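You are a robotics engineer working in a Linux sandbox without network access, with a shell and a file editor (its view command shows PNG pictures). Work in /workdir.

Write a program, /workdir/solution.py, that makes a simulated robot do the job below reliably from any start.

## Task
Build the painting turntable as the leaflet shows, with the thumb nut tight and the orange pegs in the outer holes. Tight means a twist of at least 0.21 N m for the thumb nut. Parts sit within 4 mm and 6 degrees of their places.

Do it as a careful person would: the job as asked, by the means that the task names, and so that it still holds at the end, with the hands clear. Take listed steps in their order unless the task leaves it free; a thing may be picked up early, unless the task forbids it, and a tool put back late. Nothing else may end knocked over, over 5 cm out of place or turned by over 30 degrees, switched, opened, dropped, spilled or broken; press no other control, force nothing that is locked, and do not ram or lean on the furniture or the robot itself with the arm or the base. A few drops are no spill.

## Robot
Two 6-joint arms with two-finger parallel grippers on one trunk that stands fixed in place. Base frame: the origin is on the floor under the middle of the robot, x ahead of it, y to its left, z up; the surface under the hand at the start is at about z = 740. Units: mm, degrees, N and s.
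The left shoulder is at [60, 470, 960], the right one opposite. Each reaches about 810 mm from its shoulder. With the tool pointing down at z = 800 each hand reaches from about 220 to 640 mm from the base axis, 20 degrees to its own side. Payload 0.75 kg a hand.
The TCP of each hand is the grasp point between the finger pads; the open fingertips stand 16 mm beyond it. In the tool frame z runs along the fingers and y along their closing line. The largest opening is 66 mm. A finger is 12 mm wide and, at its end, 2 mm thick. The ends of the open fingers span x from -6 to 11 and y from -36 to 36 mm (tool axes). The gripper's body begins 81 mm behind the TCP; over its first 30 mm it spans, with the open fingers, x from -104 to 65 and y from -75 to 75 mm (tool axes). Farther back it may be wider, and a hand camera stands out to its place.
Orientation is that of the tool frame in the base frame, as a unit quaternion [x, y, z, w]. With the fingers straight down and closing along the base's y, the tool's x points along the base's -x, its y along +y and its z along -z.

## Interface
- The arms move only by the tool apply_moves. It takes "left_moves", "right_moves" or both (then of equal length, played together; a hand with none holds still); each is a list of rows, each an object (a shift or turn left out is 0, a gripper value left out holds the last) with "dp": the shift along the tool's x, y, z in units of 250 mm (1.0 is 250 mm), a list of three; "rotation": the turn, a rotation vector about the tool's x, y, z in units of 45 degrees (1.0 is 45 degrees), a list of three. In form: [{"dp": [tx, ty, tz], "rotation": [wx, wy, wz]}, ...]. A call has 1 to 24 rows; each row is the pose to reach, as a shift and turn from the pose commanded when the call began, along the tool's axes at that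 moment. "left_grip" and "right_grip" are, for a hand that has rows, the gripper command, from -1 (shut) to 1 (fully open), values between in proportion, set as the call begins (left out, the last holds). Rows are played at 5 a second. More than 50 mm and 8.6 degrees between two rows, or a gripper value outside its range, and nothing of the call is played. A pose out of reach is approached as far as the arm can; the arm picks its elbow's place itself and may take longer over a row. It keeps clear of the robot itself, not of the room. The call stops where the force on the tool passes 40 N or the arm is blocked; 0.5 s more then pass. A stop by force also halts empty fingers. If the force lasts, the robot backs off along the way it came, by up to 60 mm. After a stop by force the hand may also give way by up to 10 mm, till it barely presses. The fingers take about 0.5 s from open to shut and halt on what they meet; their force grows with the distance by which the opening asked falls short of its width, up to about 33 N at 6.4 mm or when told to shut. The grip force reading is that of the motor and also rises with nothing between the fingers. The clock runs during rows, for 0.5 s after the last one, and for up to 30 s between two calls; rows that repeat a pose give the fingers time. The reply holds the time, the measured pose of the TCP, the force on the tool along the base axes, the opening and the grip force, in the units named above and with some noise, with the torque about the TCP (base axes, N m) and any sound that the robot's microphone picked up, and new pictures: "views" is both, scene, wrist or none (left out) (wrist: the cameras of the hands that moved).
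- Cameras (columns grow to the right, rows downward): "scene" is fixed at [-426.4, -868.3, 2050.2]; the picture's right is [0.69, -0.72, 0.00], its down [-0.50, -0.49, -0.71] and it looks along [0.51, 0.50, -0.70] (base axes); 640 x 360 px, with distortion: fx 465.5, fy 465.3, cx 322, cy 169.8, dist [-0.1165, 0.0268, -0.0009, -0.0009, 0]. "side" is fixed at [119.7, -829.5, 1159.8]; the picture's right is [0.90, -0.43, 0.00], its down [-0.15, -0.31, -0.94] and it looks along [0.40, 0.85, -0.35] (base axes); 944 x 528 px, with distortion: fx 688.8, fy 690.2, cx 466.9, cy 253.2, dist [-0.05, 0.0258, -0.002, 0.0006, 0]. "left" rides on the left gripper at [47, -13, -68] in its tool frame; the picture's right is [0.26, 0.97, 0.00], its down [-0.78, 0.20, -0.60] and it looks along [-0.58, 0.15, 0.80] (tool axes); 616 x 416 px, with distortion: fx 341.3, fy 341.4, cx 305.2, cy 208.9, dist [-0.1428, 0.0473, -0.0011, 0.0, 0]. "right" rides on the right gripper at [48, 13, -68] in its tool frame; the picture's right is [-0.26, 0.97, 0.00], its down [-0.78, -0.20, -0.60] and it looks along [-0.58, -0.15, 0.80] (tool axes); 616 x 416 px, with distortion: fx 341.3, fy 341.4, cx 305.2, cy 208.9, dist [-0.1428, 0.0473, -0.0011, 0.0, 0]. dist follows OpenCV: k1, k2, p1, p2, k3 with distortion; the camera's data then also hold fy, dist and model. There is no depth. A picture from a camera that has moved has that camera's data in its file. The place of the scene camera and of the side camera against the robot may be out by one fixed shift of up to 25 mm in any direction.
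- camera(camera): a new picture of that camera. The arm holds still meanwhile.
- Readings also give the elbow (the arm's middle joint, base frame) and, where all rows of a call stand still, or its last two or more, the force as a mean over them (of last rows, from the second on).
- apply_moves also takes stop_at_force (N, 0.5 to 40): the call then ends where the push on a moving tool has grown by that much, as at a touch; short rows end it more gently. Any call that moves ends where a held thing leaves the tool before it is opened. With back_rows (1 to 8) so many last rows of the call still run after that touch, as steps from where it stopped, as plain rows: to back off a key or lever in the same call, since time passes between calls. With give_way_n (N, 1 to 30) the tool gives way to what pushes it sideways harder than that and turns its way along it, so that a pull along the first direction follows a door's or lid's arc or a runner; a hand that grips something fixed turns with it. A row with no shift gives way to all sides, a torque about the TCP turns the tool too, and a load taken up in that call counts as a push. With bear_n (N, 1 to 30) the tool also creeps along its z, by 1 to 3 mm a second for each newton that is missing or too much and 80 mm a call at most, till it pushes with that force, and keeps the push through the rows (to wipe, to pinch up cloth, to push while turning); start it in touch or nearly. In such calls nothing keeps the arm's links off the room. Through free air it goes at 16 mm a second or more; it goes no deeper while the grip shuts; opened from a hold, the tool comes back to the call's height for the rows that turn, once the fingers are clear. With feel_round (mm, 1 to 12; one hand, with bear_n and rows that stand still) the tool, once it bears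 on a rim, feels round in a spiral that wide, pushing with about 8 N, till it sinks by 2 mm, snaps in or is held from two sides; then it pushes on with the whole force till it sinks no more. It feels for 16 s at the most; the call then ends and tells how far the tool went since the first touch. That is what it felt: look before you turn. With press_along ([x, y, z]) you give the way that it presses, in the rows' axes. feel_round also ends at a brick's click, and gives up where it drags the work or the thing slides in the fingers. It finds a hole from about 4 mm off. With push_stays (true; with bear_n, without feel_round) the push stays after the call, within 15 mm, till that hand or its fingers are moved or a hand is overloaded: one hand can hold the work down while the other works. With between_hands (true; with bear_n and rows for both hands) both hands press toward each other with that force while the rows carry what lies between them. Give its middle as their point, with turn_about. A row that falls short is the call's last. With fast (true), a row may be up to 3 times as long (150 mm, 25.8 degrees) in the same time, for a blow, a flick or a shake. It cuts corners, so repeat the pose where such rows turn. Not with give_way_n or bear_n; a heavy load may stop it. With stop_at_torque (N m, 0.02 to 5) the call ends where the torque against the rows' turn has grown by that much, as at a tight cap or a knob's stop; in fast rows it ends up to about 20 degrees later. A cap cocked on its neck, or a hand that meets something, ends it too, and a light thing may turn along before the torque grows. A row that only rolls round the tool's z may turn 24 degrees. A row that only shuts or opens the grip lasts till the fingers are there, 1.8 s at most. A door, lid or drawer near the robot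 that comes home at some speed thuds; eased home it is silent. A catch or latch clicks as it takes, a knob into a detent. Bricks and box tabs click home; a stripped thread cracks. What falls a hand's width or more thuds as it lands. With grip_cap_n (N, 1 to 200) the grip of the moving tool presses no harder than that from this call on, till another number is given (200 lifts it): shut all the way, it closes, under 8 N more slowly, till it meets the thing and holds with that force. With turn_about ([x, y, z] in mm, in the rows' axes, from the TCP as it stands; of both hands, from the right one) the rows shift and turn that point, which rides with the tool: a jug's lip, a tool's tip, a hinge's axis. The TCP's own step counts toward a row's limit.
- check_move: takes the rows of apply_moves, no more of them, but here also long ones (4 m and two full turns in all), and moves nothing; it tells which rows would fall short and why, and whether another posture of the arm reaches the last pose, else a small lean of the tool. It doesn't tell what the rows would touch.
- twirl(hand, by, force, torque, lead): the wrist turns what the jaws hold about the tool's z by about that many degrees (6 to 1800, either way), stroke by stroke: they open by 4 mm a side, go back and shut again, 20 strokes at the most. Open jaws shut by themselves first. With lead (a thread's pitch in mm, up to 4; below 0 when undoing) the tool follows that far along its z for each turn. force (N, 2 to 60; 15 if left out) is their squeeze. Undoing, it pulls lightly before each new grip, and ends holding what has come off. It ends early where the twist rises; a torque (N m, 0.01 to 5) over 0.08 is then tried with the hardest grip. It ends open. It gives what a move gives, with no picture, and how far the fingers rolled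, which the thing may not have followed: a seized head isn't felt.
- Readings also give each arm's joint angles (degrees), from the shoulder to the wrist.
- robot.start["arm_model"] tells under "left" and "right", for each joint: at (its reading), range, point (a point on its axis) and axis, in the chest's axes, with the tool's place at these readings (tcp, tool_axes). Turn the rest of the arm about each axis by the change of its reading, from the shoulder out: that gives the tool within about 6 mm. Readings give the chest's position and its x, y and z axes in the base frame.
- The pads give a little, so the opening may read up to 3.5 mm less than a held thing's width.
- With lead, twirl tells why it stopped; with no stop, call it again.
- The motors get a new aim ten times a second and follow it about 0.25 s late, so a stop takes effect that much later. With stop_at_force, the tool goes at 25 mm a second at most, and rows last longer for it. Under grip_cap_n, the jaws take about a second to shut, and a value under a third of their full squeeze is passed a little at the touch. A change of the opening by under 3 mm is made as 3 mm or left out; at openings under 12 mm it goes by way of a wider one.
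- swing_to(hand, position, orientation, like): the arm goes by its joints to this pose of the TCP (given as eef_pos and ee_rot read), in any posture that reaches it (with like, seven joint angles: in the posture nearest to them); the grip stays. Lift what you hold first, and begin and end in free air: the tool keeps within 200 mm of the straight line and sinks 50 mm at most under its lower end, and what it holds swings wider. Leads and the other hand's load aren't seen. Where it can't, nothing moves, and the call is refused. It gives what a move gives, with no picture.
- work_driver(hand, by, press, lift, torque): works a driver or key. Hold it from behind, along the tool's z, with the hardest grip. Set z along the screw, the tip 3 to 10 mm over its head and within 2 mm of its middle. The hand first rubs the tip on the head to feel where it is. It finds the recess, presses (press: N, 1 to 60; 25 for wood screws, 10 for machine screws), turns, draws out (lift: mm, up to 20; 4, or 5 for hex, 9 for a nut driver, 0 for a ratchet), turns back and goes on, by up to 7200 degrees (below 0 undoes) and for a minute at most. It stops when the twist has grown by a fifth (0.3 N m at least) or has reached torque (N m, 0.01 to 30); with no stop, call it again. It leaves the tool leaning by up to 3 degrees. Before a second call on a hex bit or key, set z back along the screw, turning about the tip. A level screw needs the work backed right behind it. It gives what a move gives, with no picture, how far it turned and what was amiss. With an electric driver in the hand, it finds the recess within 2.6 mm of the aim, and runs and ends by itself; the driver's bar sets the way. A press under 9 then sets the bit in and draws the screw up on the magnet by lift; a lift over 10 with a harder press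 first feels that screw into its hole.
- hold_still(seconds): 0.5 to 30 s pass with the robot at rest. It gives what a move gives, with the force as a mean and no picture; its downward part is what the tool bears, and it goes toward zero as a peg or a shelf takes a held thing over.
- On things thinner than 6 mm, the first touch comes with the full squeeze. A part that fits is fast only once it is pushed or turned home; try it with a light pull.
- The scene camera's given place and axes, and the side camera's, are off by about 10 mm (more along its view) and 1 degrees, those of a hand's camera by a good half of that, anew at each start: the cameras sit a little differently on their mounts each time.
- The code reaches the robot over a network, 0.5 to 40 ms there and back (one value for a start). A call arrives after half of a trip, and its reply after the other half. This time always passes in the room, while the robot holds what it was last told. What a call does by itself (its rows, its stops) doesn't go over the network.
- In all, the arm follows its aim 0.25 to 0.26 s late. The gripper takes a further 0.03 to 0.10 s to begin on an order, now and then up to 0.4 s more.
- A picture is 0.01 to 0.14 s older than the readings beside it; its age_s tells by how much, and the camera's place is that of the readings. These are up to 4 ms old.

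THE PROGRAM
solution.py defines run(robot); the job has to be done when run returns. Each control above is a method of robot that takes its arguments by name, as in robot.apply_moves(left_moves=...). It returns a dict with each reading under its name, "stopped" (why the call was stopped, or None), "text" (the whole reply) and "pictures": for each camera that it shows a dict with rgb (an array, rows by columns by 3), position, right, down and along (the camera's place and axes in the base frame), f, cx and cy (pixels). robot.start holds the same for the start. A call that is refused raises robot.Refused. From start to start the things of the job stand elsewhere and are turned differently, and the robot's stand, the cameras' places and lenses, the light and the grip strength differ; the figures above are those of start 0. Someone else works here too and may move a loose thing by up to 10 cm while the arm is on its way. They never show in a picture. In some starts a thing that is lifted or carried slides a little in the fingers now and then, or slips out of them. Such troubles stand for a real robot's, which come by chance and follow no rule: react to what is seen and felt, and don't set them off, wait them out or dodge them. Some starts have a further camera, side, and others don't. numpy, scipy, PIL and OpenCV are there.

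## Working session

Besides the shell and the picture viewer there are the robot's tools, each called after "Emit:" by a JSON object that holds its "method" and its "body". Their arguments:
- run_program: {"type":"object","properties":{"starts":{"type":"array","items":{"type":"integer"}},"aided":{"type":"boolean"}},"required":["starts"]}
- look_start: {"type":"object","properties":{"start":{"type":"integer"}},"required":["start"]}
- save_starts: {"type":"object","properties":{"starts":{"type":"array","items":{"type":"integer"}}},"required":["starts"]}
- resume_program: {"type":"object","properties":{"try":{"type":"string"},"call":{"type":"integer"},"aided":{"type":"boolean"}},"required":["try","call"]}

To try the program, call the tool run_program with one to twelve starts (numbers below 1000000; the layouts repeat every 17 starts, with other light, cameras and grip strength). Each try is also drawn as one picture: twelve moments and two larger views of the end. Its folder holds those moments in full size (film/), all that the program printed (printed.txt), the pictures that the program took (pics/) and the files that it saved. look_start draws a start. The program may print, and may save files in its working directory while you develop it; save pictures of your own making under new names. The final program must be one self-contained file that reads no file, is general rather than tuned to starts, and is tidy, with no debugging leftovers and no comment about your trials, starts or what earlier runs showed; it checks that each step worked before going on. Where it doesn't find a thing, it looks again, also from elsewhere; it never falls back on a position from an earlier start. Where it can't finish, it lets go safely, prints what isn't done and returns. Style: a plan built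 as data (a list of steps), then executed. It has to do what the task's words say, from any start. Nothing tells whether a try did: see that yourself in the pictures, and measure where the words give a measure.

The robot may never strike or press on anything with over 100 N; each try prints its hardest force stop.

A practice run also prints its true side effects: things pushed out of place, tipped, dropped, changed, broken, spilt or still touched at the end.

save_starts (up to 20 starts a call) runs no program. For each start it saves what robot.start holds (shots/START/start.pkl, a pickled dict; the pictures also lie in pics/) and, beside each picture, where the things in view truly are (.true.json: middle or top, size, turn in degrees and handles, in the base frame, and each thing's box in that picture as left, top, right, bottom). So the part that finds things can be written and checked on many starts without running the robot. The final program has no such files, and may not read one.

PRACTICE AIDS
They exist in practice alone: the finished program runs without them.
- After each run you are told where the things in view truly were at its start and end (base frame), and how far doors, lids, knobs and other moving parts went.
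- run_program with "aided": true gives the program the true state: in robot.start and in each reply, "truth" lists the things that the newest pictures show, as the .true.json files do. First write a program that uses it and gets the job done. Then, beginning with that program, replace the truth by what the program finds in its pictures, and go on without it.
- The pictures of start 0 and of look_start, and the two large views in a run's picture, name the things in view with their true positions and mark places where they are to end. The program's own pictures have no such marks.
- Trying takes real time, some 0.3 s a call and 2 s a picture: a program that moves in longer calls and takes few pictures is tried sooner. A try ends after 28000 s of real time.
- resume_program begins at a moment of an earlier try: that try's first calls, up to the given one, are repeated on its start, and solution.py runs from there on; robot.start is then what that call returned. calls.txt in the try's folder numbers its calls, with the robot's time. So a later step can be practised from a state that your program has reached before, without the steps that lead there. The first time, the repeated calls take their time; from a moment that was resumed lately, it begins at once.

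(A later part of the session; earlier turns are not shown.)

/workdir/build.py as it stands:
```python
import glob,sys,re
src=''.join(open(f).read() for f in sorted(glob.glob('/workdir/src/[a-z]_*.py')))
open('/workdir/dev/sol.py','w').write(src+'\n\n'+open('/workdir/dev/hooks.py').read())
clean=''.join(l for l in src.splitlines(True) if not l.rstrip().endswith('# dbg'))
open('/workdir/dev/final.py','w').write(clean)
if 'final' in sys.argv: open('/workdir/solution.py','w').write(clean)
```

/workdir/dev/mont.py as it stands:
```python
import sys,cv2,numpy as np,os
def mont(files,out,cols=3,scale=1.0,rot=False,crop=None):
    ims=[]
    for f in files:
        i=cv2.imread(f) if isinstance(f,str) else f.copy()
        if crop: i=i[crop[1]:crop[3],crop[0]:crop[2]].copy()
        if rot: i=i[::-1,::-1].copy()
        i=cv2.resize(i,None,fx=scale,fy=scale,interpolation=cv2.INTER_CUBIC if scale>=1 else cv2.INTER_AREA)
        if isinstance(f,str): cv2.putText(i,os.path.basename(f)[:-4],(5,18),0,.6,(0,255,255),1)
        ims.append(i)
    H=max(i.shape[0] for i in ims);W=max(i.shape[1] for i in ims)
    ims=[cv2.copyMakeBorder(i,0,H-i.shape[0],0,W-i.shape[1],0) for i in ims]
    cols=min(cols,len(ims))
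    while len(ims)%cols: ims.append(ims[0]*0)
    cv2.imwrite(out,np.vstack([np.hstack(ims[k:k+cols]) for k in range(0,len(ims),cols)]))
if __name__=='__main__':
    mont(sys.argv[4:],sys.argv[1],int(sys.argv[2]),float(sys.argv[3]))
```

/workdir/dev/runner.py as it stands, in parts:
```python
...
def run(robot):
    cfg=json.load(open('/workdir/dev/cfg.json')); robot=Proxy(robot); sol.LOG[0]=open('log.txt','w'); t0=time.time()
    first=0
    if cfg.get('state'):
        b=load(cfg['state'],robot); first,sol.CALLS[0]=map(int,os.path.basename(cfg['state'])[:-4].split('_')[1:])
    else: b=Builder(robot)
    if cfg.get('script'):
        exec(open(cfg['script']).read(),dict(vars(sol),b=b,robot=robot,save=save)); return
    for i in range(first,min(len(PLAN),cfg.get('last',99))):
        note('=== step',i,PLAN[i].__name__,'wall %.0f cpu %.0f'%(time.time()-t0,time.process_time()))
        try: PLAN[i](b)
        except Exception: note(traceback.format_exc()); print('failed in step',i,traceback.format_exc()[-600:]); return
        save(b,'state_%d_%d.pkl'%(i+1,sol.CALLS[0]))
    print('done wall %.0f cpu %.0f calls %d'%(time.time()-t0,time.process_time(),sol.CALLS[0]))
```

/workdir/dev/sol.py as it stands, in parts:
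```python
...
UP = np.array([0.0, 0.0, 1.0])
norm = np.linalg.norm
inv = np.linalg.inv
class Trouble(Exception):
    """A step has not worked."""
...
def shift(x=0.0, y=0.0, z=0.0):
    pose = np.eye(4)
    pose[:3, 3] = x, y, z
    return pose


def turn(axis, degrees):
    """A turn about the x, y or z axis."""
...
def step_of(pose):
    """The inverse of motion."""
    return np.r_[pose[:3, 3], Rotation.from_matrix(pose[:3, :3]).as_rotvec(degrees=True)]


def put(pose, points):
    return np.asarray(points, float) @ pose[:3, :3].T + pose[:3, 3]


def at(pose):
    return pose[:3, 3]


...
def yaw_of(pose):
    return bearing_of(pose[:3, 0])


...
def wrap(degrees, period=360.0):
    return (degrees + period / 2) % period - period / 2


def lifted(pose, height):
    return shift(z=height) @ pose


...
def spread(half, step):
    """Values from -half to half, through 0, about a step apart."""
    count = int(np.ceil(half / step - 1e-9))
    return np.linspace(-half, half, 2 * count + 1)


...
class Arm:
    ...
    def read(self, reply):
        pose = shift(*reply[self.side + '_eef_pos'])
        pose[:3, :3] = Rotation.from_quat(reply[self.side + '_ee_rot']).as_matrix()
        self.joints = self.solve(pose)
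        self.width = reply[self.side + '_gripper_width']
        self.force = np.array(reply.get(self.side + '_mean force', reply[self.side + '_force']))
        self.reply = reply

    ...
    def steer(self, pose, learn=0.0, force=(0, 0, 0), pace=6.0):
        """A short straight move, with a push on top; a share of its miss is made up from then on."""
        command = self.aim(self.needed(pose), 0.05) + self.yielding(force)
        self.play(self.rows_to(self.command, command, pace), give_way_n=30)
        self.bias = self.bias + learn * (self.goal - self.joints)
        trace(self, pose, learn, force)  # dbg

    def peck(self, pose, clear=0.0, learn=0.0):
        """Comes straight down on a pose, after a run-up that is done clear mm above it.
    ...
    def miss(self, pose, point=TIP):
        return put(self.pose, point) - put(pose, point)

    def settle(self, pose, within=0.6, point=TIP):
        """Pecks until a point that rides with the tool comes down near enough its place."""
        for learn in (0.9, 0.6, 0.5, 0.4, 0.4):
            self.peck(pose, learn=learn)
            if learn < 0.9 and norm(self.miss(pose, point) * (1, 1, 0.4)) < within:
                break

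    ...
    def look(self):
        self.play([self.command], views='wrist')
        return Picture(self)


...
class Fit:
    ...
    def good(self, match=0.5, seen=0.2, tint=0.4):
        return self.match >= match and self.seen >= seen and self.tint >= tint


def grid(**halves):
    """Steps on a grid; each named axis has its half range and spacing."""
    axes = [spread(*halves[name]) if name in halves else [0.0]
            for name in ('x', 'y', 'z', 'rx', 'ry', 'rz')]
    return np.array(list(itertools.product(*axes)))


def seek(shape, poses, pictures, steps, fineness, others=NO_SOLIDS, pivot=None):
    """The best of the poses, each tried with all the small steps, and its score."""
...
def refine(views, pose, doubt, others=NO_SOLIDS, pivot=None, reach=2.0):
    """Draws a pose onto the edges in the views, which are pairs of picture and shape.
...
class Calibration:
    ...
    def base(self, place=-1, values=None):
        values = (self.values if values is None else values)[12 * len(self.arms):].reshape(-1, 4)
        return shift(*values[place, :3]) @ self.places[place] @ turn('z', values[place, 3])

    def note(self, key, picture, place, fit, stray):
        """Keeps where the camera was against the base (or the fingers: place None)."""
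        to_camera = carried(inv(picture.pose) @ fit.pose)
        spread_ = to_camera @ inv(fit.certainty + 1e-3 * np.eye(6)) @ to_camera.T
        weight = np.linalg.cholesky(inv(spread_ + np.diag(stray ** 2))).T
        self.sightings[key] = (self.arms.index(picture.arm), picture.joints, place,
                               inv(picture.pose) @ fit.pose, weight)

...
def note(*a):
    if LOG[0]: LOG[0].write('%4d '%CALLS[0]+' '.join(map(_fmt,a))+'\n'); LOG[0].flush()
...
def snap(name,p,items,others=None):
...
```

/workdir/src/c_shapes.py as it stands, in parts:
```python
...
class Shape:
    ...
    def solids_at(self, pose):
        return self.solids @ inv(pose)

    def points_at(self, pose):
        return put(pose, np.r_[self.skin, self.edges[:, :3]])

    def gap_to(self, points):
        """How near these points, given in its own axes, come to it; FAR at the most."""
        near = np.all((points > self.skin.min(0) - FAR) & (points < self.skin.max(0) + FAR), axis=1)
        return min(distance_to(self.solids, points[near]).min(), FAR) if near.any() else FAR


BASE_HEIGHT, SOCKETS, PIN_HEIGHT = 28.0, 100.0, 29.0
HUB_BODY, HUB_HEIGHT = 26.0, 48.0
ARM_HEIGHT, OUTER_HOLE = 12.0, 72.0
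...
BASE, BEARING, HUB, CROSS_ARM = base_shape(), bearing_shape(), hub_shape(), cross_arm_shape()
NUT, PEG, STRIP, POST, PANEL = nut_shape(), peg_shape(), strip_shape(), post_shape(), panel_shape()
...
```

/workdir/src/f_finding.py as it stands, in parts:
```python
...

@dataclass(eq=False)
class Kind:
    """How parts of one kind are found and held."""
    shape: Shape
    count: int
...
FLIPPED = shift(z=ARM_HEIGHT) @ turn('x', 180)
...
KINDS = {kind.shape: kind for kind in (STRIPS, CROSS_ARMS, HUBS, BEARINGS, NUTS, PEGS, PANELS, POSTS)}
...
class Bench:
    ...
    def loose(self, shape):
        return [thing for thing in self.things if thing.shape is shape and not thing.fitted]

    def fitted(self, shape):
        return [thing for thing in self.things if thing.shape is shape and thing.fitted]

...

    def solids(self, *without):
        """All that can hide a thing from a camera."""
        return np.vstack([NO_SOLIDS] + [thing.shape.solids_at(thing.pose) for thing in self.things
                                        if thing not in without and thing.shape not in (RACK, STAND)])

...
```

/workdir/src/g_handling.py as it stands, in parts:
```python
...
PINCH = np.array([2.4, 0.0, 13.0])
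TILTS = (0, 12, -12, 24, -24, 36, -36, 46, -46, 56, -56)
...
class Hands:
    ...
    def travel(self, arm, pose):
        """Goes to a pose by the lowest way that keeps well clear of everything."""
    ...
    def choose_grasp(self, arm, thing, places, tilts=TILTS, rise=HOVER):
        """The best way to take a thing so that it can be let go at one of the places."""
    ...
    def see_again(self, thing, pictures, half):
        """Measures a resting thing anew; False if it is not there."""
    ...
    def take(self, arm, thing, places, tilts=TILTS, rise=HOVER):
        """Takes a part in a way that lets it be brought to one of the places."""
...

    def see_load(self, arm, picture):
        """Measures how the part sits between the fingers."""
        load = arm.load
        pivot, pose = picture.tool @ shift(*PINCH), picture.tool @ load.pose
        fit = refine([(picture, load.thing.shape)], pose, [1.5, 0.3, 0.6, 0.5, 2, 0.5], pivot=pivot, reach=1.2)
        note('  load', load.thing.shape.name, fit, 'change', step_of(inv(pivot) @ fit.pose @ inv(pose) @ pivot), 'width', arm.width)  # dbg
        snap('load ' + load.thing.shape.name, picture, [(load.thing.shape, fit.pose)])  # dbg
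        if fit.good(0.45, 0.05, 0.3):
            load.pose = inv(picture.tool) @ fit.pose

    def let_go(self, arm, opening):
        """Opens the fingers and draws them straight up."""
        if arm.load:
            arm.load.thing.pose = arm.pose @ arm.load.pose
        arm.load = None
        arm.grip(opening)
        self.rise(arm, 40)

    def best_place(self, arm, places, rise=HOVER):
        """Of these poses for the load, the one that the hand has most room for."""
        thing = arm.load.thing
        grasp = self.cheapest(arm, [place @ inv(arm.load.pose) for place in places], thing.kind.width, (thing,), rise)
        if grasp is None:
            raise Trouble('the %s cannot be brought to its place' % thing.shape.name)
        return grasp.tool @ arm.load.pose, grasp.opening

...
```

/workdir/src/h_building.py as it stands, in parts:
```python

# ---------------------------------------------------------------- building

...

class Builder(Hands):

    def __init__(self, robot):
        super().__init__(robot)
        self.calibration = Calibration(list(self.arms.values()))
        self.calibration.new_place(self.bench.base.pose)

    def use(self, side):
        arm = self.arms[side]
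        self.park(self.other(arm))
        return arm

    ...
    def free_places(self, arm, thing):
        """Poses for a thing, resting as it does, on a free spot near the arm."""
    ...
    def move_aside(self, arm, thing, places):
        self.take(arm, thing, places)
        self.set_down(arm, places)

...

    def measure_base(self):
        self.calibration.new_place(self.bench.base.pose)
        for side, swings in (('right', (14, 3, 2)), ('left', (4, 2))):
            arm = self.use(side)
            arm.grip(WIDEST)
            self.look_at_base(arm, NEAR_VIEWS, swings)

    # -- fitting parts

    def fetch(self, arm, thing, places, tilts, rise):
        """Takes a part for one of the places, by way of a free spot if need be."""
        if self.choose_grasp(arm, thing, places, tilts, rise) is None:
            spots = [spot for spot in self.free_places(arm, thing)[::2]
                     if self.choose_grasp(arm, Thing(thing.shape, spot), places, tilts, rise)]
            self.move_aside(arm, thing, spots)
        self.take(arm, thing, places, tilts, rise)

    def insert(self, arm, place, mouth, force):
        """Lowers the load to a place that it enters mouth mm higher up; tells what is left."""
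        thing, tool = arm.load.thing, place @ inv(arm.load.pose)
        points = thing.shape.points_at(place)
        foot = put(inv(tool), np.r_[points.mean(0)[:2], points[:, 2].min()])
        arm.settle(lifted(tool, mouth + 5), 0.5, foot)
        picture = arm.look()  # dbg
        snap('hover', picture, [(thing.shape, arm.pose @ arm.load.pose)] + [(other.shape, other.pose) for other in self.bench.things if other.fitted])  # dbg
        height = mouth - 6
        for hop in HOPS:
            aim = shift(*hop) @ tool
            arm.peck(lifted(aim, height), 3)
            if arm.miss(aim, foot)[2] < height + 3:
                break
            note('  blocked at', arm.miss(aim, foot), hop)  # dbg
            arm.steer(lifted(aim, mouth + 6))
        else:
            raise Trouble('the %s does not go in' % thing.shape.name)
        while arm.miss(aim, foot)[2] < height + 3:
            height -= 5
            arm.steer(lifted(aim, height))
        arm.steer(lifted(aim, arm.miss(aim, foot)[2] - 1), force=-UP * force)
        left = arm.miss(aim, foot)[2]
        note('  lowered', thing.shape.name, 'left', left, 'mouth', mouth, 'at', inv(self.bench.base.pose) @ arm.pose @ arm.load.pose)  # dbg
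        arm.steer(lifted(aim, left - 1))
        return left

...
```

View /workdir/tmp/m.jpg

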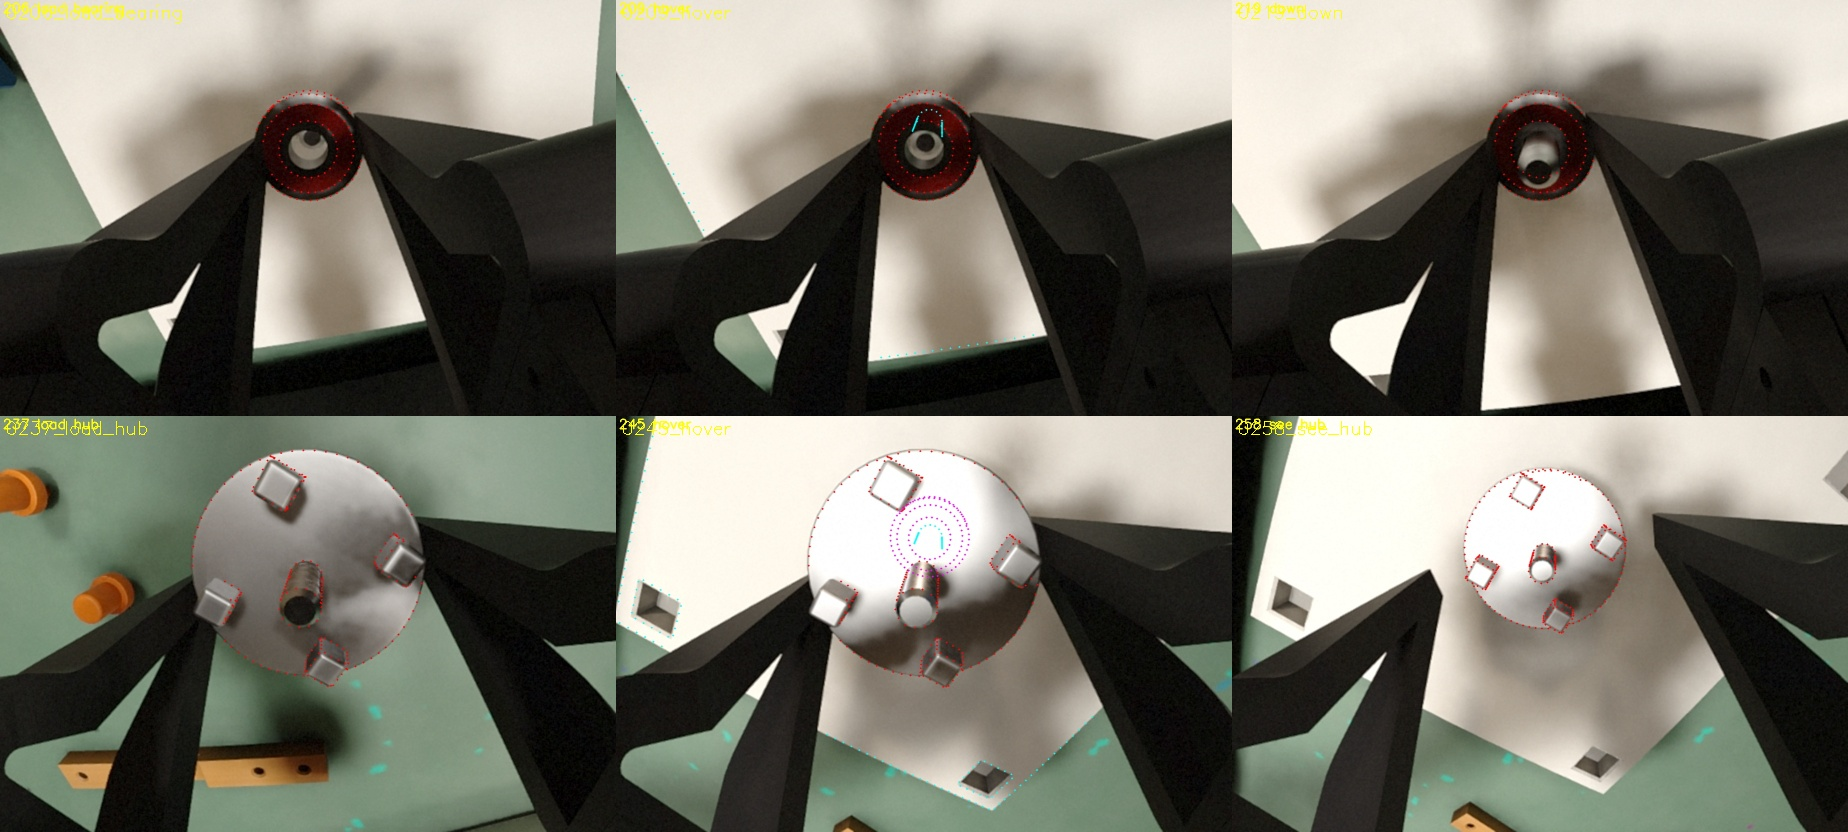

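```bash
cd /workdir; python3 - <<'E'
f='src/c_shapes.py'; s=open(f).read()
s=s.replace("HUB_BODY, HUB_HEIGHT = 26.0, 48.0","BEARING_HEIGHT, HUB_BODY, HUB_HEIGHT = 9.0, 24.0, 48.0")
open(f,'w').write(s)
f='src/h_building.py'; s=open(f).read()
s=s[:s.index("    # -- fitting parts")].rstrip()+'\n'
s=s.replace("class Builder(Hands):","class Preparer(Hands):\n    \"\"\"Calibrates the hands, finds the parts and brings the base into reach.\"\"\"")
s=s.replace("# ---------------------------------------------------------------- building","# ---------------------------------------------------------------- getting ready")
i=s.index("HOPS = "); j=s.index("\n",i); s=s[:i]+s[j+1:]
open(f,'w').write(s)
f='src/f_finding.py'; s=open(f).read()
s=s.replace('''    def solids(self, *without):''','''    def spin(self, degrees):
        """The hub has turned, with all that it carries."""
        change = self.base.pose @ turn('z', degrees) @ inv(self.base.pose)
        for shape in TURNING:
            for thing in self.fitted(shape):
                thing.pose = change @ thing.pose

    def solids(self, *without):''')
s=s.replace('''

@dataclass(eq=False)
class Thing:''','''TURNING = (HUB, CROSS_ARM, NUT, PEG)


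@dataclass(eq=False)
class Thing:''')
open(f,'w').write(s)
f='src/g_handling.py'; s=open(f).read()
old=s[s.index("    def see_load(self, arm, picture):"):s.index("    def let_go(self")]
new='''    def see_load(self, arm, picture):
        """Measures how the part sits between the fingers, where it may slide and swing."""
        load, shape = arm.load, arm.load.thing.shape
        pivot, pose = picture.tool @ shift(*PINCH), picture.tool @ load.pose
        doubt = [1.5, 0.3, 1.0, 0.5, 2, 0.5]
        fit = refine([(picture, shape)], pose, doubt, pivot=pivot, reach=1.2)
        swung = [pivot @ turn('y', angle) @ inv(pivot) @ pose for angle in spread(18, 6)]
        found, _ = seek(shape, swung, [picture], grid(x=(6, 1), z=(8, 1), ry=(3, 1.5)), 1.0, pivot=pivot)
        other = refine([(picture, shape)], found, doubt, pivot=pivot, reach=1.0)
        note('  load', shape.name, fit, 'change', step_of(inv(pivot) @ fit.pose @ inv(pose) @ pivot), 'or', other.match, step_of(inv(pivot) @ other.pose @ inv(pose) @ pivot).round(1), 'width', arm.width)  # dbg
        if other.match > fit.match + 0.12:
            fit = other
        snap('load ' + shape.name, picture, [(shape, fit.pose)])  # dbg
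        if fit.good(0.45, 0.05, 0.2):
            load.pose = inv(picture.tool) @ fit.pose

'''
s=s.replace(old,new)
open(f,'w').write(s)
E
cat > src/i_fitting.py <<'E'


# ---------------------------------------------------------------- building

HOPS = [(*(0.9 * np.sqrt(n) * np.array([np.cos(2.4 * n), np.sin(2.4 * n)])), 0) for n in range(14)]


@dataclass(eq=False)
class Seat:
    """Where a part belongs."""
    part: Shape
    pose: np.ndarray   # in the axes of the base or, for what the hub carries, of the hub
    host: Shape        # what it goes onto
    mouth: float       # how far above its place it begins to enter
    tilts: tuple = TILTS


class Builder(Preparer):
    """Fits the parts."""

    def place_of(self, seat):
        frame = self.bench.fitted(HUB)[0] if seat.host in TURNING else self.bench.base
        return frame.pose @ seat.pose

    def host_of(self, seat):
        point = at(self.place_of(seat))
        return min(self.bench.fitted(seat.host), key=lambda host: host.shape.gap_to(put(inv(host.pose), [point])))

    def fetch(self, arm, thing, places, tilts, rise):
        """Takes a part for one of the places, by way of a free spot if need be."""
        if self.choose_grasp(arm, thing, places, tilts, rise) is None:
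            spots = [spot for spot in self.free_places(arm, thing)[::2]
                     if self.choose_grasp(arm, Thing(thing.shape, spot), places, tilts, rise)]
            self.move_aside(arm, thing, spots)
        self.take(arm, thing, places, tilts, rise)

    def see_host(self, arm, seat, picture):
        """Measures what the load goes onto; returns how far the seat seems out of its place."""
        host, load = self.host_of(seat), arm.load
        others = np.r_[self.bench.solids(host, load.thing), load.thing.shape.solids_at(picture.tool @ load.pose)]
        if host.shape in TURNING:
            axis = self.bench.base.pose
            pose, _ = seek(host.shape, [host.pose], [picture], grid(rz=(8, 0.5), x=(1, 1), y=(1, 1)), 1.0, others, axis)
            fit = refine([(picture, host.shape)], pose, [1, 1, 1, 0.3, 0.3, 3], others, axis, 1.5)
            note('  spin', wrap(yaw_of(fit.pose) - yaw_of(host.pose)))  # dbg
            self.bench.spin(wrap(yaw_of(fit.pose) - yaw_of(host.pose)))
        pivot = shift(*at(self.place_of(seat)))
        fit = refine([(picture, host.shape)], host.pose, [1.5, 1.5, 0.6, 0.2, 0.2, 0.4], others, pivot, 2.0)
        note('  host', host.shape.name, fit, 'change', step_of(inv(pivot) @ fit.pose @ inv(host.pose) @ pivot))  # dbg
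        snap('host', picture, [(host.shape, fit.pose)], others)  # dbg
        return fit.pose @ inv(host.pose) if fit.good(0.45, 0.03, 0.2) else np.eye(4)

    def insert(self, arm, seat, same):
        """Lowers the load into its seat."""
        thing, mouth = arm.load.thing, seat.mouth
        self.travel(arm, lifted(self.place_of(seat) @ same @ inv(arm.load.pose), mouth + 20))
        picture = arm.look()
        self.see_load(arm, picture)
        place = self.see_host(arm, seat, picture) @ self.place_of(seat) @ same
        tool = place @ inv(arm.load.pose)
        points = thing.shape.points_at(place)
        foot = put(inv(tool), np.r_[points.mean(0)[:2], points[:, 2].min()])
        arm.settle(lifted(tool, mouth + 5), 0.5, foot)
        picture = arm.look()  # dbg
        self.see_host(arm, seat, picture)  # dbg
        height = mouth - 6
        for hop in HOPS:
            aim = shift(*hop) @ tool
            arm.peck(lifted(aim, height), 3)
            if arm.miss(aim, foot)[2] < height + 3:
                break
            note('  blocked at', arm.miss(aim, foot), hop)  # dbg
            arm.steer(lifted(aim, mouth + 6))
        else:
            raise Trouble('the %s does not go in' % thing.shape.name)
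        self.see_load(arm, arm.look())  # dbg
        while arm.miss(aim, foot)[2] < height + 3 and height > -12:
            height -= 5
            arm.steer(lifted(aim, height))
        arm.steer(lifted(aim, arm.miss(aim, foot)[2] - 1), force=-UP * 8)
        left = arm.miss(aim, foot)[2]
        self.see_load(arm, arm.look())  # dbg
        note('  lowered', thing.shape.name, 'left', left, 'mouth', mouth, 'at', inv(place) @ arm.pose @ arm.load.pose)  # dbg
        arm.steer(lifted(aim, left - 1))

    def bring(self, seat):
        """Takes a part and puts it into its seat, without letting go."""
        kind, upside = KINDS[seat.part], seat.pose[2, 2]
        arm = self.use(kind.side)
        things = [thing for thing in self.bench.loose(seat.part) if thing.pose[2, 2] * upside > -0.5]
        thing = min(things, key=lambda thing: norm(at(thing.pose) - arm.shoulder))
        places = [self.place_of(seat) @ same for same in kind.alike]
        self.fetch(arm, thing, places, seat.tilts, seat.mouth + 22)
        place, opening = self.best_place(arm, places, seat.mouth + 22)
        same = inv(self.place_of(seat)) @ place
        self.insert(arm, seat, same)
        return arm, opening

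    def fit(self, seat):
        arm, opening = self.bring(seat)
        thing = arm.load.thing
        self.let_go(arm, opening)
        thing.pose, thing.fitted = self.place_of(seat), True
        self.see_again(thing, [arm.look()], 3)
        note('fitted', thing.shape.name, inv(self.place_of(seat)) @ thing.pose)  # dbg
        thing.pose = self.place_of(seat)


# ---------------------------------------------------------------- the plan

SOCKET_DEPTH = 20.0
CROSS_TOP = HUB_BODY + ARM_HEIGHT
STUD = HUB_HEIGHT - HUB_BODY
PLAN = [
    ('calibrate the hands', Builder.calibrate),
    ('find the parts', Builder.find_parts),
    ('clear the way of the base', Builder.clear_way),
    ('draw the base nearer', Builder.draw_base),
    ('measure the base', Builder.measure_base),
    ('fit the bearing', Builder.fit, Seat(BEARING, shift(), BASE, PIN_HEIGHT)),
    ('fit the hub', Builder.fit, Seat(HUB, shift(z=BEARING_HEIGHT), BASE, PIN_HEIGHT - BEARING_HEIGHT)),
    ('fit the lower cross arm', Builder.fit, Seat(CROSS_ARM, shift(z=HUB_BODY), HUB, STUD)),
    ('fit the upper cross arm', Builder.fit, Seat(CROSS_ARM, shift(z=HUB_BODY) @ turn('z', 90) @ FLIPPED, HUB, STUD - 6)),
]
E
python3 - <<'E'
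f='/workdir/dev/runner.py'; s=open(f).read()
s=s.replace("PLAN[i].__name__","PLAN[i][0]").replace("try: PLAN[i](b)","try: PLAN[i][1](b,*PLAN[i][2:])")
s=s.replace("    else: b=Builder(robot)\n","        for t in cfg.get('do',[]): exec(t,dict(vars(sol),b=b))\n    else: b=Builder(robot)\n")
open(f,'w').write(s)
E
python3 build.py; ls runs/025_start5; cat > dev/cfg.json <<'E'
{"state":"/workdir/runs/025_start5/state_7_258.pkl","do":["b.bench.fitted(HUB)[0].pose=b.bench.base.pose@shift(z=9); b.bench.fitted(BEARING)[0].pose=b.bench.base.pose.copy()"]}
E
```

```text
calls.txt
film
film.png
log.txt
pics
printed.txt
snaps
solution.py
state_4_168.pkl
state_5_189.pkl
state_6_224.pkl
state_7_258.pkl
```

Emit:
{"method": "resume_program", "body": {"try": "025_start5", "call": 258}}

```text
start 5: the program ran to its end; ended at 587 s after 67 calls; force stops 0; side effects: none; picture: runs/026_start5/film.png
truly, at the start (base frame, mm): ball bearing middle [398.0, 79.0, 744.0], turned 139.0 degrees; turntable hub middle [290.0, -99.0, 764.0], turned -37.0 degrees; cross arm middle [452.0, -211.0, 746.0], turned -19.0 degrees; cross arm middle [682.0, -297.0, 746.0], turned -15.0 degrees; canvas peg middle [411.0, -319.0, 756.0], turned 104.0 degrees; grooved post middle [458.0, 407.0, 788.0], turned -81.0 degrees; splash panel middle [471.0, 308.0, 788.0], turned 11.0 degrees; canvas peg middle [418.0, -372.0, 756.0], turned -11.0 degrees; grooved post middle [624.0, 318.0, 788.0], turned -72.0 degrees; splash panel middle [478.0, 273.0, 788.0], turned 11.0 degrees; canvas peg middle [549.0, -140.0, 756.0], turned -7.0 degrees; grooved post middle [659.0, 256.0, 788.0], turned -86.0 degrees; splash panel middle [485.0, 237.0, 788.0], turned 11.0 degrees;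 canvas peg middle [637.0, -160.0, 756.0], turned -155.0 degrees; grooved post middle [654.0, 420.0, 788.0], turned -106.0 degrees; splash panel middle [491.0, 202.0, 788.0], turned 11.0 degrees
truly, at the end (base frame, mm): ball bearing middle [332.0, 46.0, 772.0], turned 135.0 degrees; turntable hub middle [332.0, 46.0, 801.0], turned 177.0 degrees; cross arm middle [332.0, 47.0, 809.0], turned -3.0 degrees; cross arm middle [332.0, 47.0, 809.0], turned 88.0 degrees; canvas peg middle [411.0, -319.0, 756.0], turned 104.0 degrees; grooved post middle [458.0, 407.0, 788.0], turned -81.0 degrees; splash panel middle [471.0, 308.0, 788.0], turned 11.0 degrees; canvas peg middle [418.0, -372.0, 756.0], turned -11.0 degrees; grooved post middle [624.0, 318.0, 788.0], turned -72.0 degrees; splash panel middle [478.0, 273.0, 788.0], turned 11.0 degrees; canvas peg middle [549.0, -140.0, 756.0], turned -7.0 degrees; grooved post middle [659.0, 256.0, 788.0], turned -86.0 degrees; splash panel middle [485.0, 237.0, 788.0], turned 11.0 degrees; canvas peg middle [637.0, -160.0, 756.0], turned -155.0 degrees; grooved post middle [654.0, 420.0, 788.0], turned -106.0 degrees; splash panel middle [491.0, 202.0, 788.0], turned 11.0 degrees
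done wall 68 cpu 11 calls 325
```

```bash
cd /workdir; grep -v travel runs/026_start5/log.txt | cut -c1-210; S=runs/026_start5/snaps; ls $S | tr '\n' ' '; python3 dev/mont.py tmp/m.jpg 3 0.5 $(ls $S/*host* $S/*see*  | sed -n '1,12p')
```

```text
 258 === step 7 fit the lower cross arm wall 0 cpu 1
 258   grasp cross arm (448.5 -212.8 736.4 y160.8 l0.0) tool (418.6 -202.4 754.7 y160.8 l180.0) cost 6.06 opening 44
 261   see cross arm [(449.8 -211.8 740.1 y161.0 l0.0) m0.93 s0.90 t0.91] moved [1.3 1.  3.7]
 262       . r z773.1 e [-4.4  0.7  2.9] r [ 0.8 -0.3  0.1] dq [ 0.19 -1.17  1.57  0.62 -1.1  -0.34] tr [-0.2  0.7 -0.2 -0.3  0.3 -0. ] F [ 1. -0.  3.]  
 263       . r z773.1 e [-0.7  0.5  0.5] r [-0.1  0.4  0. ] dq [ 0.04  0.11 -0.34  0.2   0.6  -0.12] tr [-0.2  0.4  0.3 -0.4 -0.4  0.1] F [0. 0. 2.]  
 264   see cross arm [(449.4 -211.6 740.4 y161.1 l0.0) m0.89 s0.89 t0.86] moved [-0.4  0.2  0.3]
 266       . r z758.7 e [-0.7  0.3 -0.1] r [-0.1  0.1 -0.2] dq [ 0.07  0.02 -0.03  0.02  0.15  0.22] tr [-0.3  0.5  0.2 -0.4 -0.3 -0.2] F [ 1. -1.  2.] hold 
 267   shut 21.20 28.70 error [-0.75 -0.02 -0.06 -0.11 -0.09 -0.16]
 268       . r z765.6 e [-0.7  0.5 -1.9] r [ 0.   0.  -0.1] dq [ 0.1   0.21  0.08  0.02 -0.28  0.19] tr [-0.3 -1.1  0.1 -0.4  0.3 -0.2] F [ 3.  3. -4.] hold 
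 269       . r z779.6 e [-1.7  0.8 -2.4] r [ 0.1  0.2 -0.3] dq [ 0.11  0.24  0.13  0.28 -0.22  0.24] tr [-0.3 -1.2 -0.4 -0.6  0.3 -0.2] F [-1.  0. -4.]  
 270       . r z797.6 e [-1.1  0.  -2. ] r [-0.1  0.1 -0.2] dq [ 0.08  0.15  0.19  0.   -0.25  0.24] tr [-0.3 -1.1 -0.5 -0.4  0.4 -0.3] F [ 2.  0. -4.]  
 271   load cross arm [(448.1 -211.5 778.5 y160.9 l0.3) m0.90 s0.79 t0.76] change [ 0.26 -0.01 -0.77 -0.38 -0.2  -0.15] or 0.90 [ 0.3 -0.  -0.8 -0.4 -0.2 -0.1] width 21.20
 273   load cross arm [(332.2 45.8 844.2 y175.5 l0.4) m0.90 s0.80 t0.49] change [-0.52 -0.03  0.25 -0.11  0.09  0.07] or 0.90 [-0.6 -0.   0.4 -0.1  0.   0.1] width 21.20
 273   spin -1.32
 273   host hub [(332.6 45.2 777.3 y-5.7 l0.0) m0.81 s0.09 t1.00] change [ 1.11 -0.42  0.08  0.01  0.01  0.01]
 274       . r z848.0 e [ 4.3 -0.9  0.4] r [-0.2 -0.7 -0.2] dq [-0.15  0.17 -0.41 -0.75  0.12  0.13] tr [-0.1  0.2  0.5  0.3 -0.1 -0.3] F [0. 1. 2.]  
 275       . r z848.0 e [ 0.1 -0.2 -0.2] r [-0.3 -0.1 -0.1] dq [ 0.07  0.16 -0.28 -0.24  0.29  0.17] tr [-0.2  0.1  0.8  0.5 -0.4 -0.4] F [0. 0. 1.]  
 276   spin -4.16
 276   host hub [(332.2 45.2 777.3 y-9.8 l0.0) m0.73 s0.11 t0.00] change [ 0.65 -0.5   0.14 -0.01 -0.    0.05]
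 277       . r z837.0 e [-0.9  1.2  0.3] r [-0.  -0.1  0.1] dq [ 0.16  0.2  -0.46 -0.06  0.25  0.04] tr [-0.3 -0.1  1.1  0.4 -0.5 -0.4] F [1. 0. 1.] hold 
 278   load cross arm [(331.8 46.4 819.4 y174.4 l0.1) m0.90 s0.80 t0.55] change [-0.08  0.01  0.04 -0.08  0.    0.01] or 0.90 [-0.1  0.   0.  -0.1  0.   0. ] width 21.20
 279       . r z832.0 e [-1.   0.7  0.7] r [-0.  -0.1  0.1] dq [ 0.15  0.01 -0.16 -0.06  0.15  0.05] tr [-0.3  0.1  0.8  0.4 -0.4 -0.4] F [0. 2. 2.] hold 
 280       . r z827.0 e [-1.4  1.4  0.4] r [ 0.1  0.  -0. ] dq [ 0.15  0.11 -0.29  0.08  0.1   0.16] tr [-0.3  0.   0.9  0.3 -0.4 -0.5] F [0. 2. 1.] hold 
 281       . r z822.0 e [-1.6  1.2  0.9] r [0.1 0.  0.2] dq [ 0.16 -0.01 -0.15  0.08  0.08 -0.04] tr [-0.3  0.1  0.8  0.3 -0.4 -0.3] F [-0.  1.  2.] hold 
 282       . r z817.0 e [-1.3  1.9  4.8] r [0.3 0.  0.1] dq [ 0.14 -0.32 -0.31  0.15  0.34  0.04] tr [-0.3  0.4  1.   0.2 -0.6 -0.4] F [-1.  1.  9.] hold 
 283       . r z820.7 e [-1.3  1.8  1. ] r [0.3 0.  0.1] dq [ 0.14 -0.09 -0.02  0.15 -0.18  0.04] tr [-0.3 -0.2  0.7  0.2  0.1 -0.4] F [-0.  1.  3.] hold [-0. -0. -8.]
 284   load cross arm [(331.3 46.9 804.2 y174.3 l0.4) m0.86 s0.80 t0.50] change [-0.01  0.01 -0.08 -0.09 -0.22  0.08] or 0.86 [-0.   0.  -0.1 -0.1 -0.2  0.1] width 21.20
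 284   lowered cross arm left 2.75 mouth 24.00 at (1.5 -1.5 2.9 y-0.0 l0.4)
 285       . r z820.7 e [-1.6  1.9  4.9] r [0.2 0.1 0.2] dq [ 0.14 -0.15 -0.67  0.23  0.67 -0.1 ] tr [-0.3 -1.1  0.8  0.1 -0.8 -0.2] F [-2. -4. -2.] hold 
 287       . r z833.9 e [ 0.1  0.  -3.7] r [0.  0.1 0. ] dq [-0.05  0.28  0.18  0.11 -0.42 -0.08] tr [-0.1 -1.6 -0.   0.3  0.3 -0.3] F [ 0.  5. -3.] hold 
 288       . r z847.9 e [-0.3 -0.5 -4.9] r [-0.2  0.3 -0.1] dq [-0.05  0.42  0.14  0.15 -0.26 -0.02] tr [-0.1 -1.7  0.   0.2  0.2 -0.3] F [ 0.  2. -4.]  
 289       . r z865.9 e [-0.5 -1.1 -4.5] r [-0.3  0.3  0. ] dq [-0.04  0.27  0.35  0.12 -0.22 -0.07] tr [-0.1 -1.7 -0.3  0.2  0.2 -0.3] F [ 1.  1. -3.]  
 290   see cross arm [(331.6 46.7 803.6 y-5.6 l0.0) m0.92 s0.85 t0.83] moved [0.  1.  2.4]
 290 fitted cross arm (-0.1 1.0 2.4 y4.3 l0.0)
 290 === step 8 fit the upper cross arm wall 32 cpu 6
 290   grasp cross arm (678.6 -299.7 750.8 y164.9 l180.0) tool (645.4 -290.7 758.3 y164.9 l168.0) cost 6.49 opening 44
 293   see cross arm [(678.9 -298.7 752.5 y165.0 l180.0) m0.94 s0.79 t0.42] moved [0.4 1.  1.7]
 294       . r z773.7 e [-3.5  2.   0.3] r [ 0.8  0.4 -0.2] dq [-0.03 -0.77  1.39  0.96 -0.53 -0.04] tr [-0.1  0.7 -0.9 -0.8  0.4 -0.3] F [0. 1. 2.]  
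 295       . r z773.7 e [-3.3 -1.6 -3.6] r [-0.2  0.7  0. ] dq [-0.07  0.01  0.62  0.1   0.09 -0.17] tr [-0.   0.6 -1.4 -0.8  0.2 -0.1] F [-7. -3.  2.]  
 296       . r z773.7 e [1.7 0.7 1.6] r [ 0.1 -0.4 -0. ] dq [ 0.02 -0.01 -0.24 -0.06 -0.14  0.08] tr [-0.1  0.6 -0.9 -0.7  0.4 -0.3] F [1. 1. 2.]  
 297       . r z773.7 e [1.2 0.7 1.1] r [ 0.1 -0.3  0.1] dq [ 0.02 -0.02 -0.13  0.02 -0.15 -0.06] tr [-0.1  0.6 -0.9 -0.7  0.5 -0.2] F [0. 0. 1.]  
 298       . r z773.7 e [ 0.5 -0.1  0.1] r [ 0.2  0.1 -0. ] dq [-0.1   0.1  -0.24  0.23  0.11 -0.16] tr [ 0.   0.5 -0.7 -0.9  0.3 -0. ] F [-1. -0.  2.]  
 299   see cross arm [(679.0 -298.6 752.4 y165.0 l180.0) m0.95 s0.84 t0.45] moved [ 0.   0.1 -0.1]
 301       . r z759.9 e [0.6 0.4 1.1] r [ 0.1 -0.2  0.2] dq [-0.01 -0.13  0.07  0.07 -0.15 -0.18] tr [-0.   0.7 -0.9 -0.9  0.5  0.1] F [1. 1. 3.] hold 
 302   shut 21.20 29.20 error [ 0.65 -0.48  0.96  0.18  0.13  0.13]
 303       . r z768.6 e [-2.8 -1.2 -6.6] r [-0.5  0.8  0.3] dq [ 0.03  0.67 -0.13 -0.13  0.33 -0.29] tr [-0.1 -1.5 -0.7 -0.6  0.2 -0. ] F [10.  2. -4.] hold 
 304       . r z782.6 e [-1.8  0.5 -5.9] r [-0.   0.6  0.2] dq [ 0.03  0.66 -0.24  0.24  0.12 -0.22] tr [-0.1 -1.5 -1.1 -0.9  0.4 -0.1] F [ 4.  2. -4.]  
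 305       . r z800.6 e [ 1.1  1.2 -2.1] r [ 0.2 -0.2  0.5] dq [ 0.02  0.23 -0.01  0.15 -0.56 -0.44] tr [-0.1 -1.3 -1.3 -0.9  1.1  0.2] F [10.  4. -3.]  
 306   load cross arm [(680.0 -296.9 790.7 y165.3 l179.0) m0.92 s0.76 t0.43] change [-0.64 -0.   -0.42 -0.54 -0.07  0.43] or 0.92 [-0.7 -0.  -0.4 -0.5 -0.1  0.4] width 21.20
 308   load cross arm [(332.7 47.9 857.9 y-99.4 l179.1) m0.60 s0.77 t0.36] change [ 0.04 -0.07 -0.66 -0.24  0.59  0.03] or 0.89 [-0.6 -0.1  1.  -0.2  3.6 -0. ] width 21.20
 308   spin 7.87
 308   host hub [(331.9 46.0 777.3 y-2.0 l0.0) m0.49 s0.18 t0.64] change [ 0.36  0.33  0.05 -0.    0.01  0.  ]
 309       . r z845.0 e [3.9 1.  6.7] r [-0.3 -1.2  0.2] dq [ 0.14 -0.29 -0.89 -1.47  0.7   0.67] tr [-0.2  0.6  0.1  0.6 -0.2 -0.8] F [1. 1. 2.]  
 310       . r z845.0 e [0.6 0.2 0.2] r [-0.  -0.1  0.2] dq [-0.03  0.08 -0.19 -0.03  0.12 -0.17] tr [-0.1  0.5  0.2  0.5 -0.3 -0.6] F [0. 1. 2.]  
 311       . r z845.0 e [-0.   0.  -0.1] r [ 0.2 -0.   0.2] dq [-0.06 -0.09  0.23  0.26 -0.29 -0.39] tr [-0.1  0.6 -0.1  0.3  0.1 -0.2] F [1. 0. 2.]  
 312   spin 1.71
 312   host hub [(331.8 44.8 777.1 y-0.3 l0.0) m0.32 s0.12 t1.00] change [ 0.3  -0.86 -0.15  0.   -0.    0.04]
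 313       . r z834.0 e [0.3 0.1 0.2] r [ 0.1  0.  -0. ] dq [-0.04  0.01 -0.05  0.07  0.01 -0.05] tr [-0.1  0.6  0.1  0.3 -0.1 -0.4] F [1. 1. 2.] hold 
 314   load cross arm [(331.9 45.9 824.9 y-92.0 l179.9) m0.92 s0.77 t0.53] change [ 0.09  0.01 -0.13 -0.02  0.11  0.01] or 0.90 [-0.8  0.   0.1 -0.1  0.2  0. ] width 21.20
 315       . r z829.0 e [-0.5  0.9  0.4] r [0.1 0.1 0.1] dq [ 0.04  0.03 -0.1   0.2   0.01 -0.19] tr [-0.2  0.5  0.1  0.2 -0.1 -0.3] F [-0.  0.  2.] hold 
 316       . r z824.0 e [-0.4  1.2  0.9] r [ 0.1 -0.   0.1] dq [ 0.09  0.05 -0.26  0.01  0.17  0.  ] tr [-0.2  0.5  0.3  0.4 -0.2 -0.4] F [ 0. -0.  3.] hold 
 317       . r z819.0 e [-0.2  1.3  5.4] r [ 0.2 -0.   0.1] dq [ 0.05 -0.42 -0.32  0.06  0.56 -0.01] tr [-0.2  1.   0.3  0.3 -0.6 -0.4] F [-2. -5. 12.] hold 
 318       . r z823.5 e [-0.9  0.6  0.5] r [-0.  -0.1 -0.1] dq [ 0.16 -0.05 -0.01 -0.17  0.02  0.31] tr [-0.3  0.2  0.2 -0.3  0.4 -0.6] F [1. 1. 2.] hold [-0. -0. -8.]
 319   load cross arm [(330.8 46.4 816.2 y-91.8 l178.7) m0.90 s0.77 t0.51] change [-0.12 -0.01 -0.1   0.03 -1.42 -0.14] or 0.89 [-0.9 -0.   0.2 -0.  -1.3 -0.1] width 21.20
 319   lowered cross arm left 1.93 mouth 18.00 at (-0.4 1.1 -2.9 y-0.2 l1.3)
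 320       . r z822.9 e [-0.1  1.2  1.2] r [ 0.  -0.2  0.1] dq [ 0.13 -0.02 -0.22 -0.19  0.1   0.15] tr [-0.3  0.6 -0.3  0.5 -0.2 -0.4] F [-4. -6.  3.] hold 
 322       . r z831.3 e [-0.5 -0.3 -3.5] r [-0.3  0.4 -0. ] dq [-0.04  0.49 -0.24  0.16  0.21 -0.07] tr [-0.1 -1.3 -0.2  0.1 -0.1 -0.2] F [ 1.  0. -2.] hold 
 323       . r z845.3 e [-0.7 -0.6 -3.6] r [-0.3  0.4  0.1] dq [-0.04  0.42 -0.08  0.23  0.12 -0.23] tr [-0.1 -1.3 -0.4  0.1  0.  -0. ] F [ 0.  1. -5.]  
 324       . r z863.3 e [-0.4 -0.2 -1.8] r [-0.2  0.3 -0. ] dq [-0.04  0.28 -0.18  0.18  0.25 -0.07] tr [-0.1 -1.2 -0.3  0.  -0.2 -0.1] F [ 1.  2. -4.]  
 325   see cross arm [(332.1 49.1 815.2 y88.0 l180.0) m0.94 s0.78 t0.74] moved [0.6 3.4 2. ]
 325 fitted cross arm (3.4 0.6 -2.0 y1.7 l0.0)
0261_see_cross_arm.jpg 0264_see_cross_arm.jpg 0271_load_cross_arm.jpg 0273_host.jpg 0273_load_cross_arm.jpg 0276_host.jpg 0278_load_cross_arm.jpg 0284_load_cross_arm.jpg 0290_see_cross_arm.jpg 0293_see_cross_arm.jpg 0299_see_cross_arm.jpg 0306_load_cross_arm.jpg 0308_host.jpg 0308_load_cross_arm.jpg 0312_host.jpg 0314_load_cross_arm.jpg 0319_load_cross_arm.jpg 0325_see_cross_arm.jpg 
```

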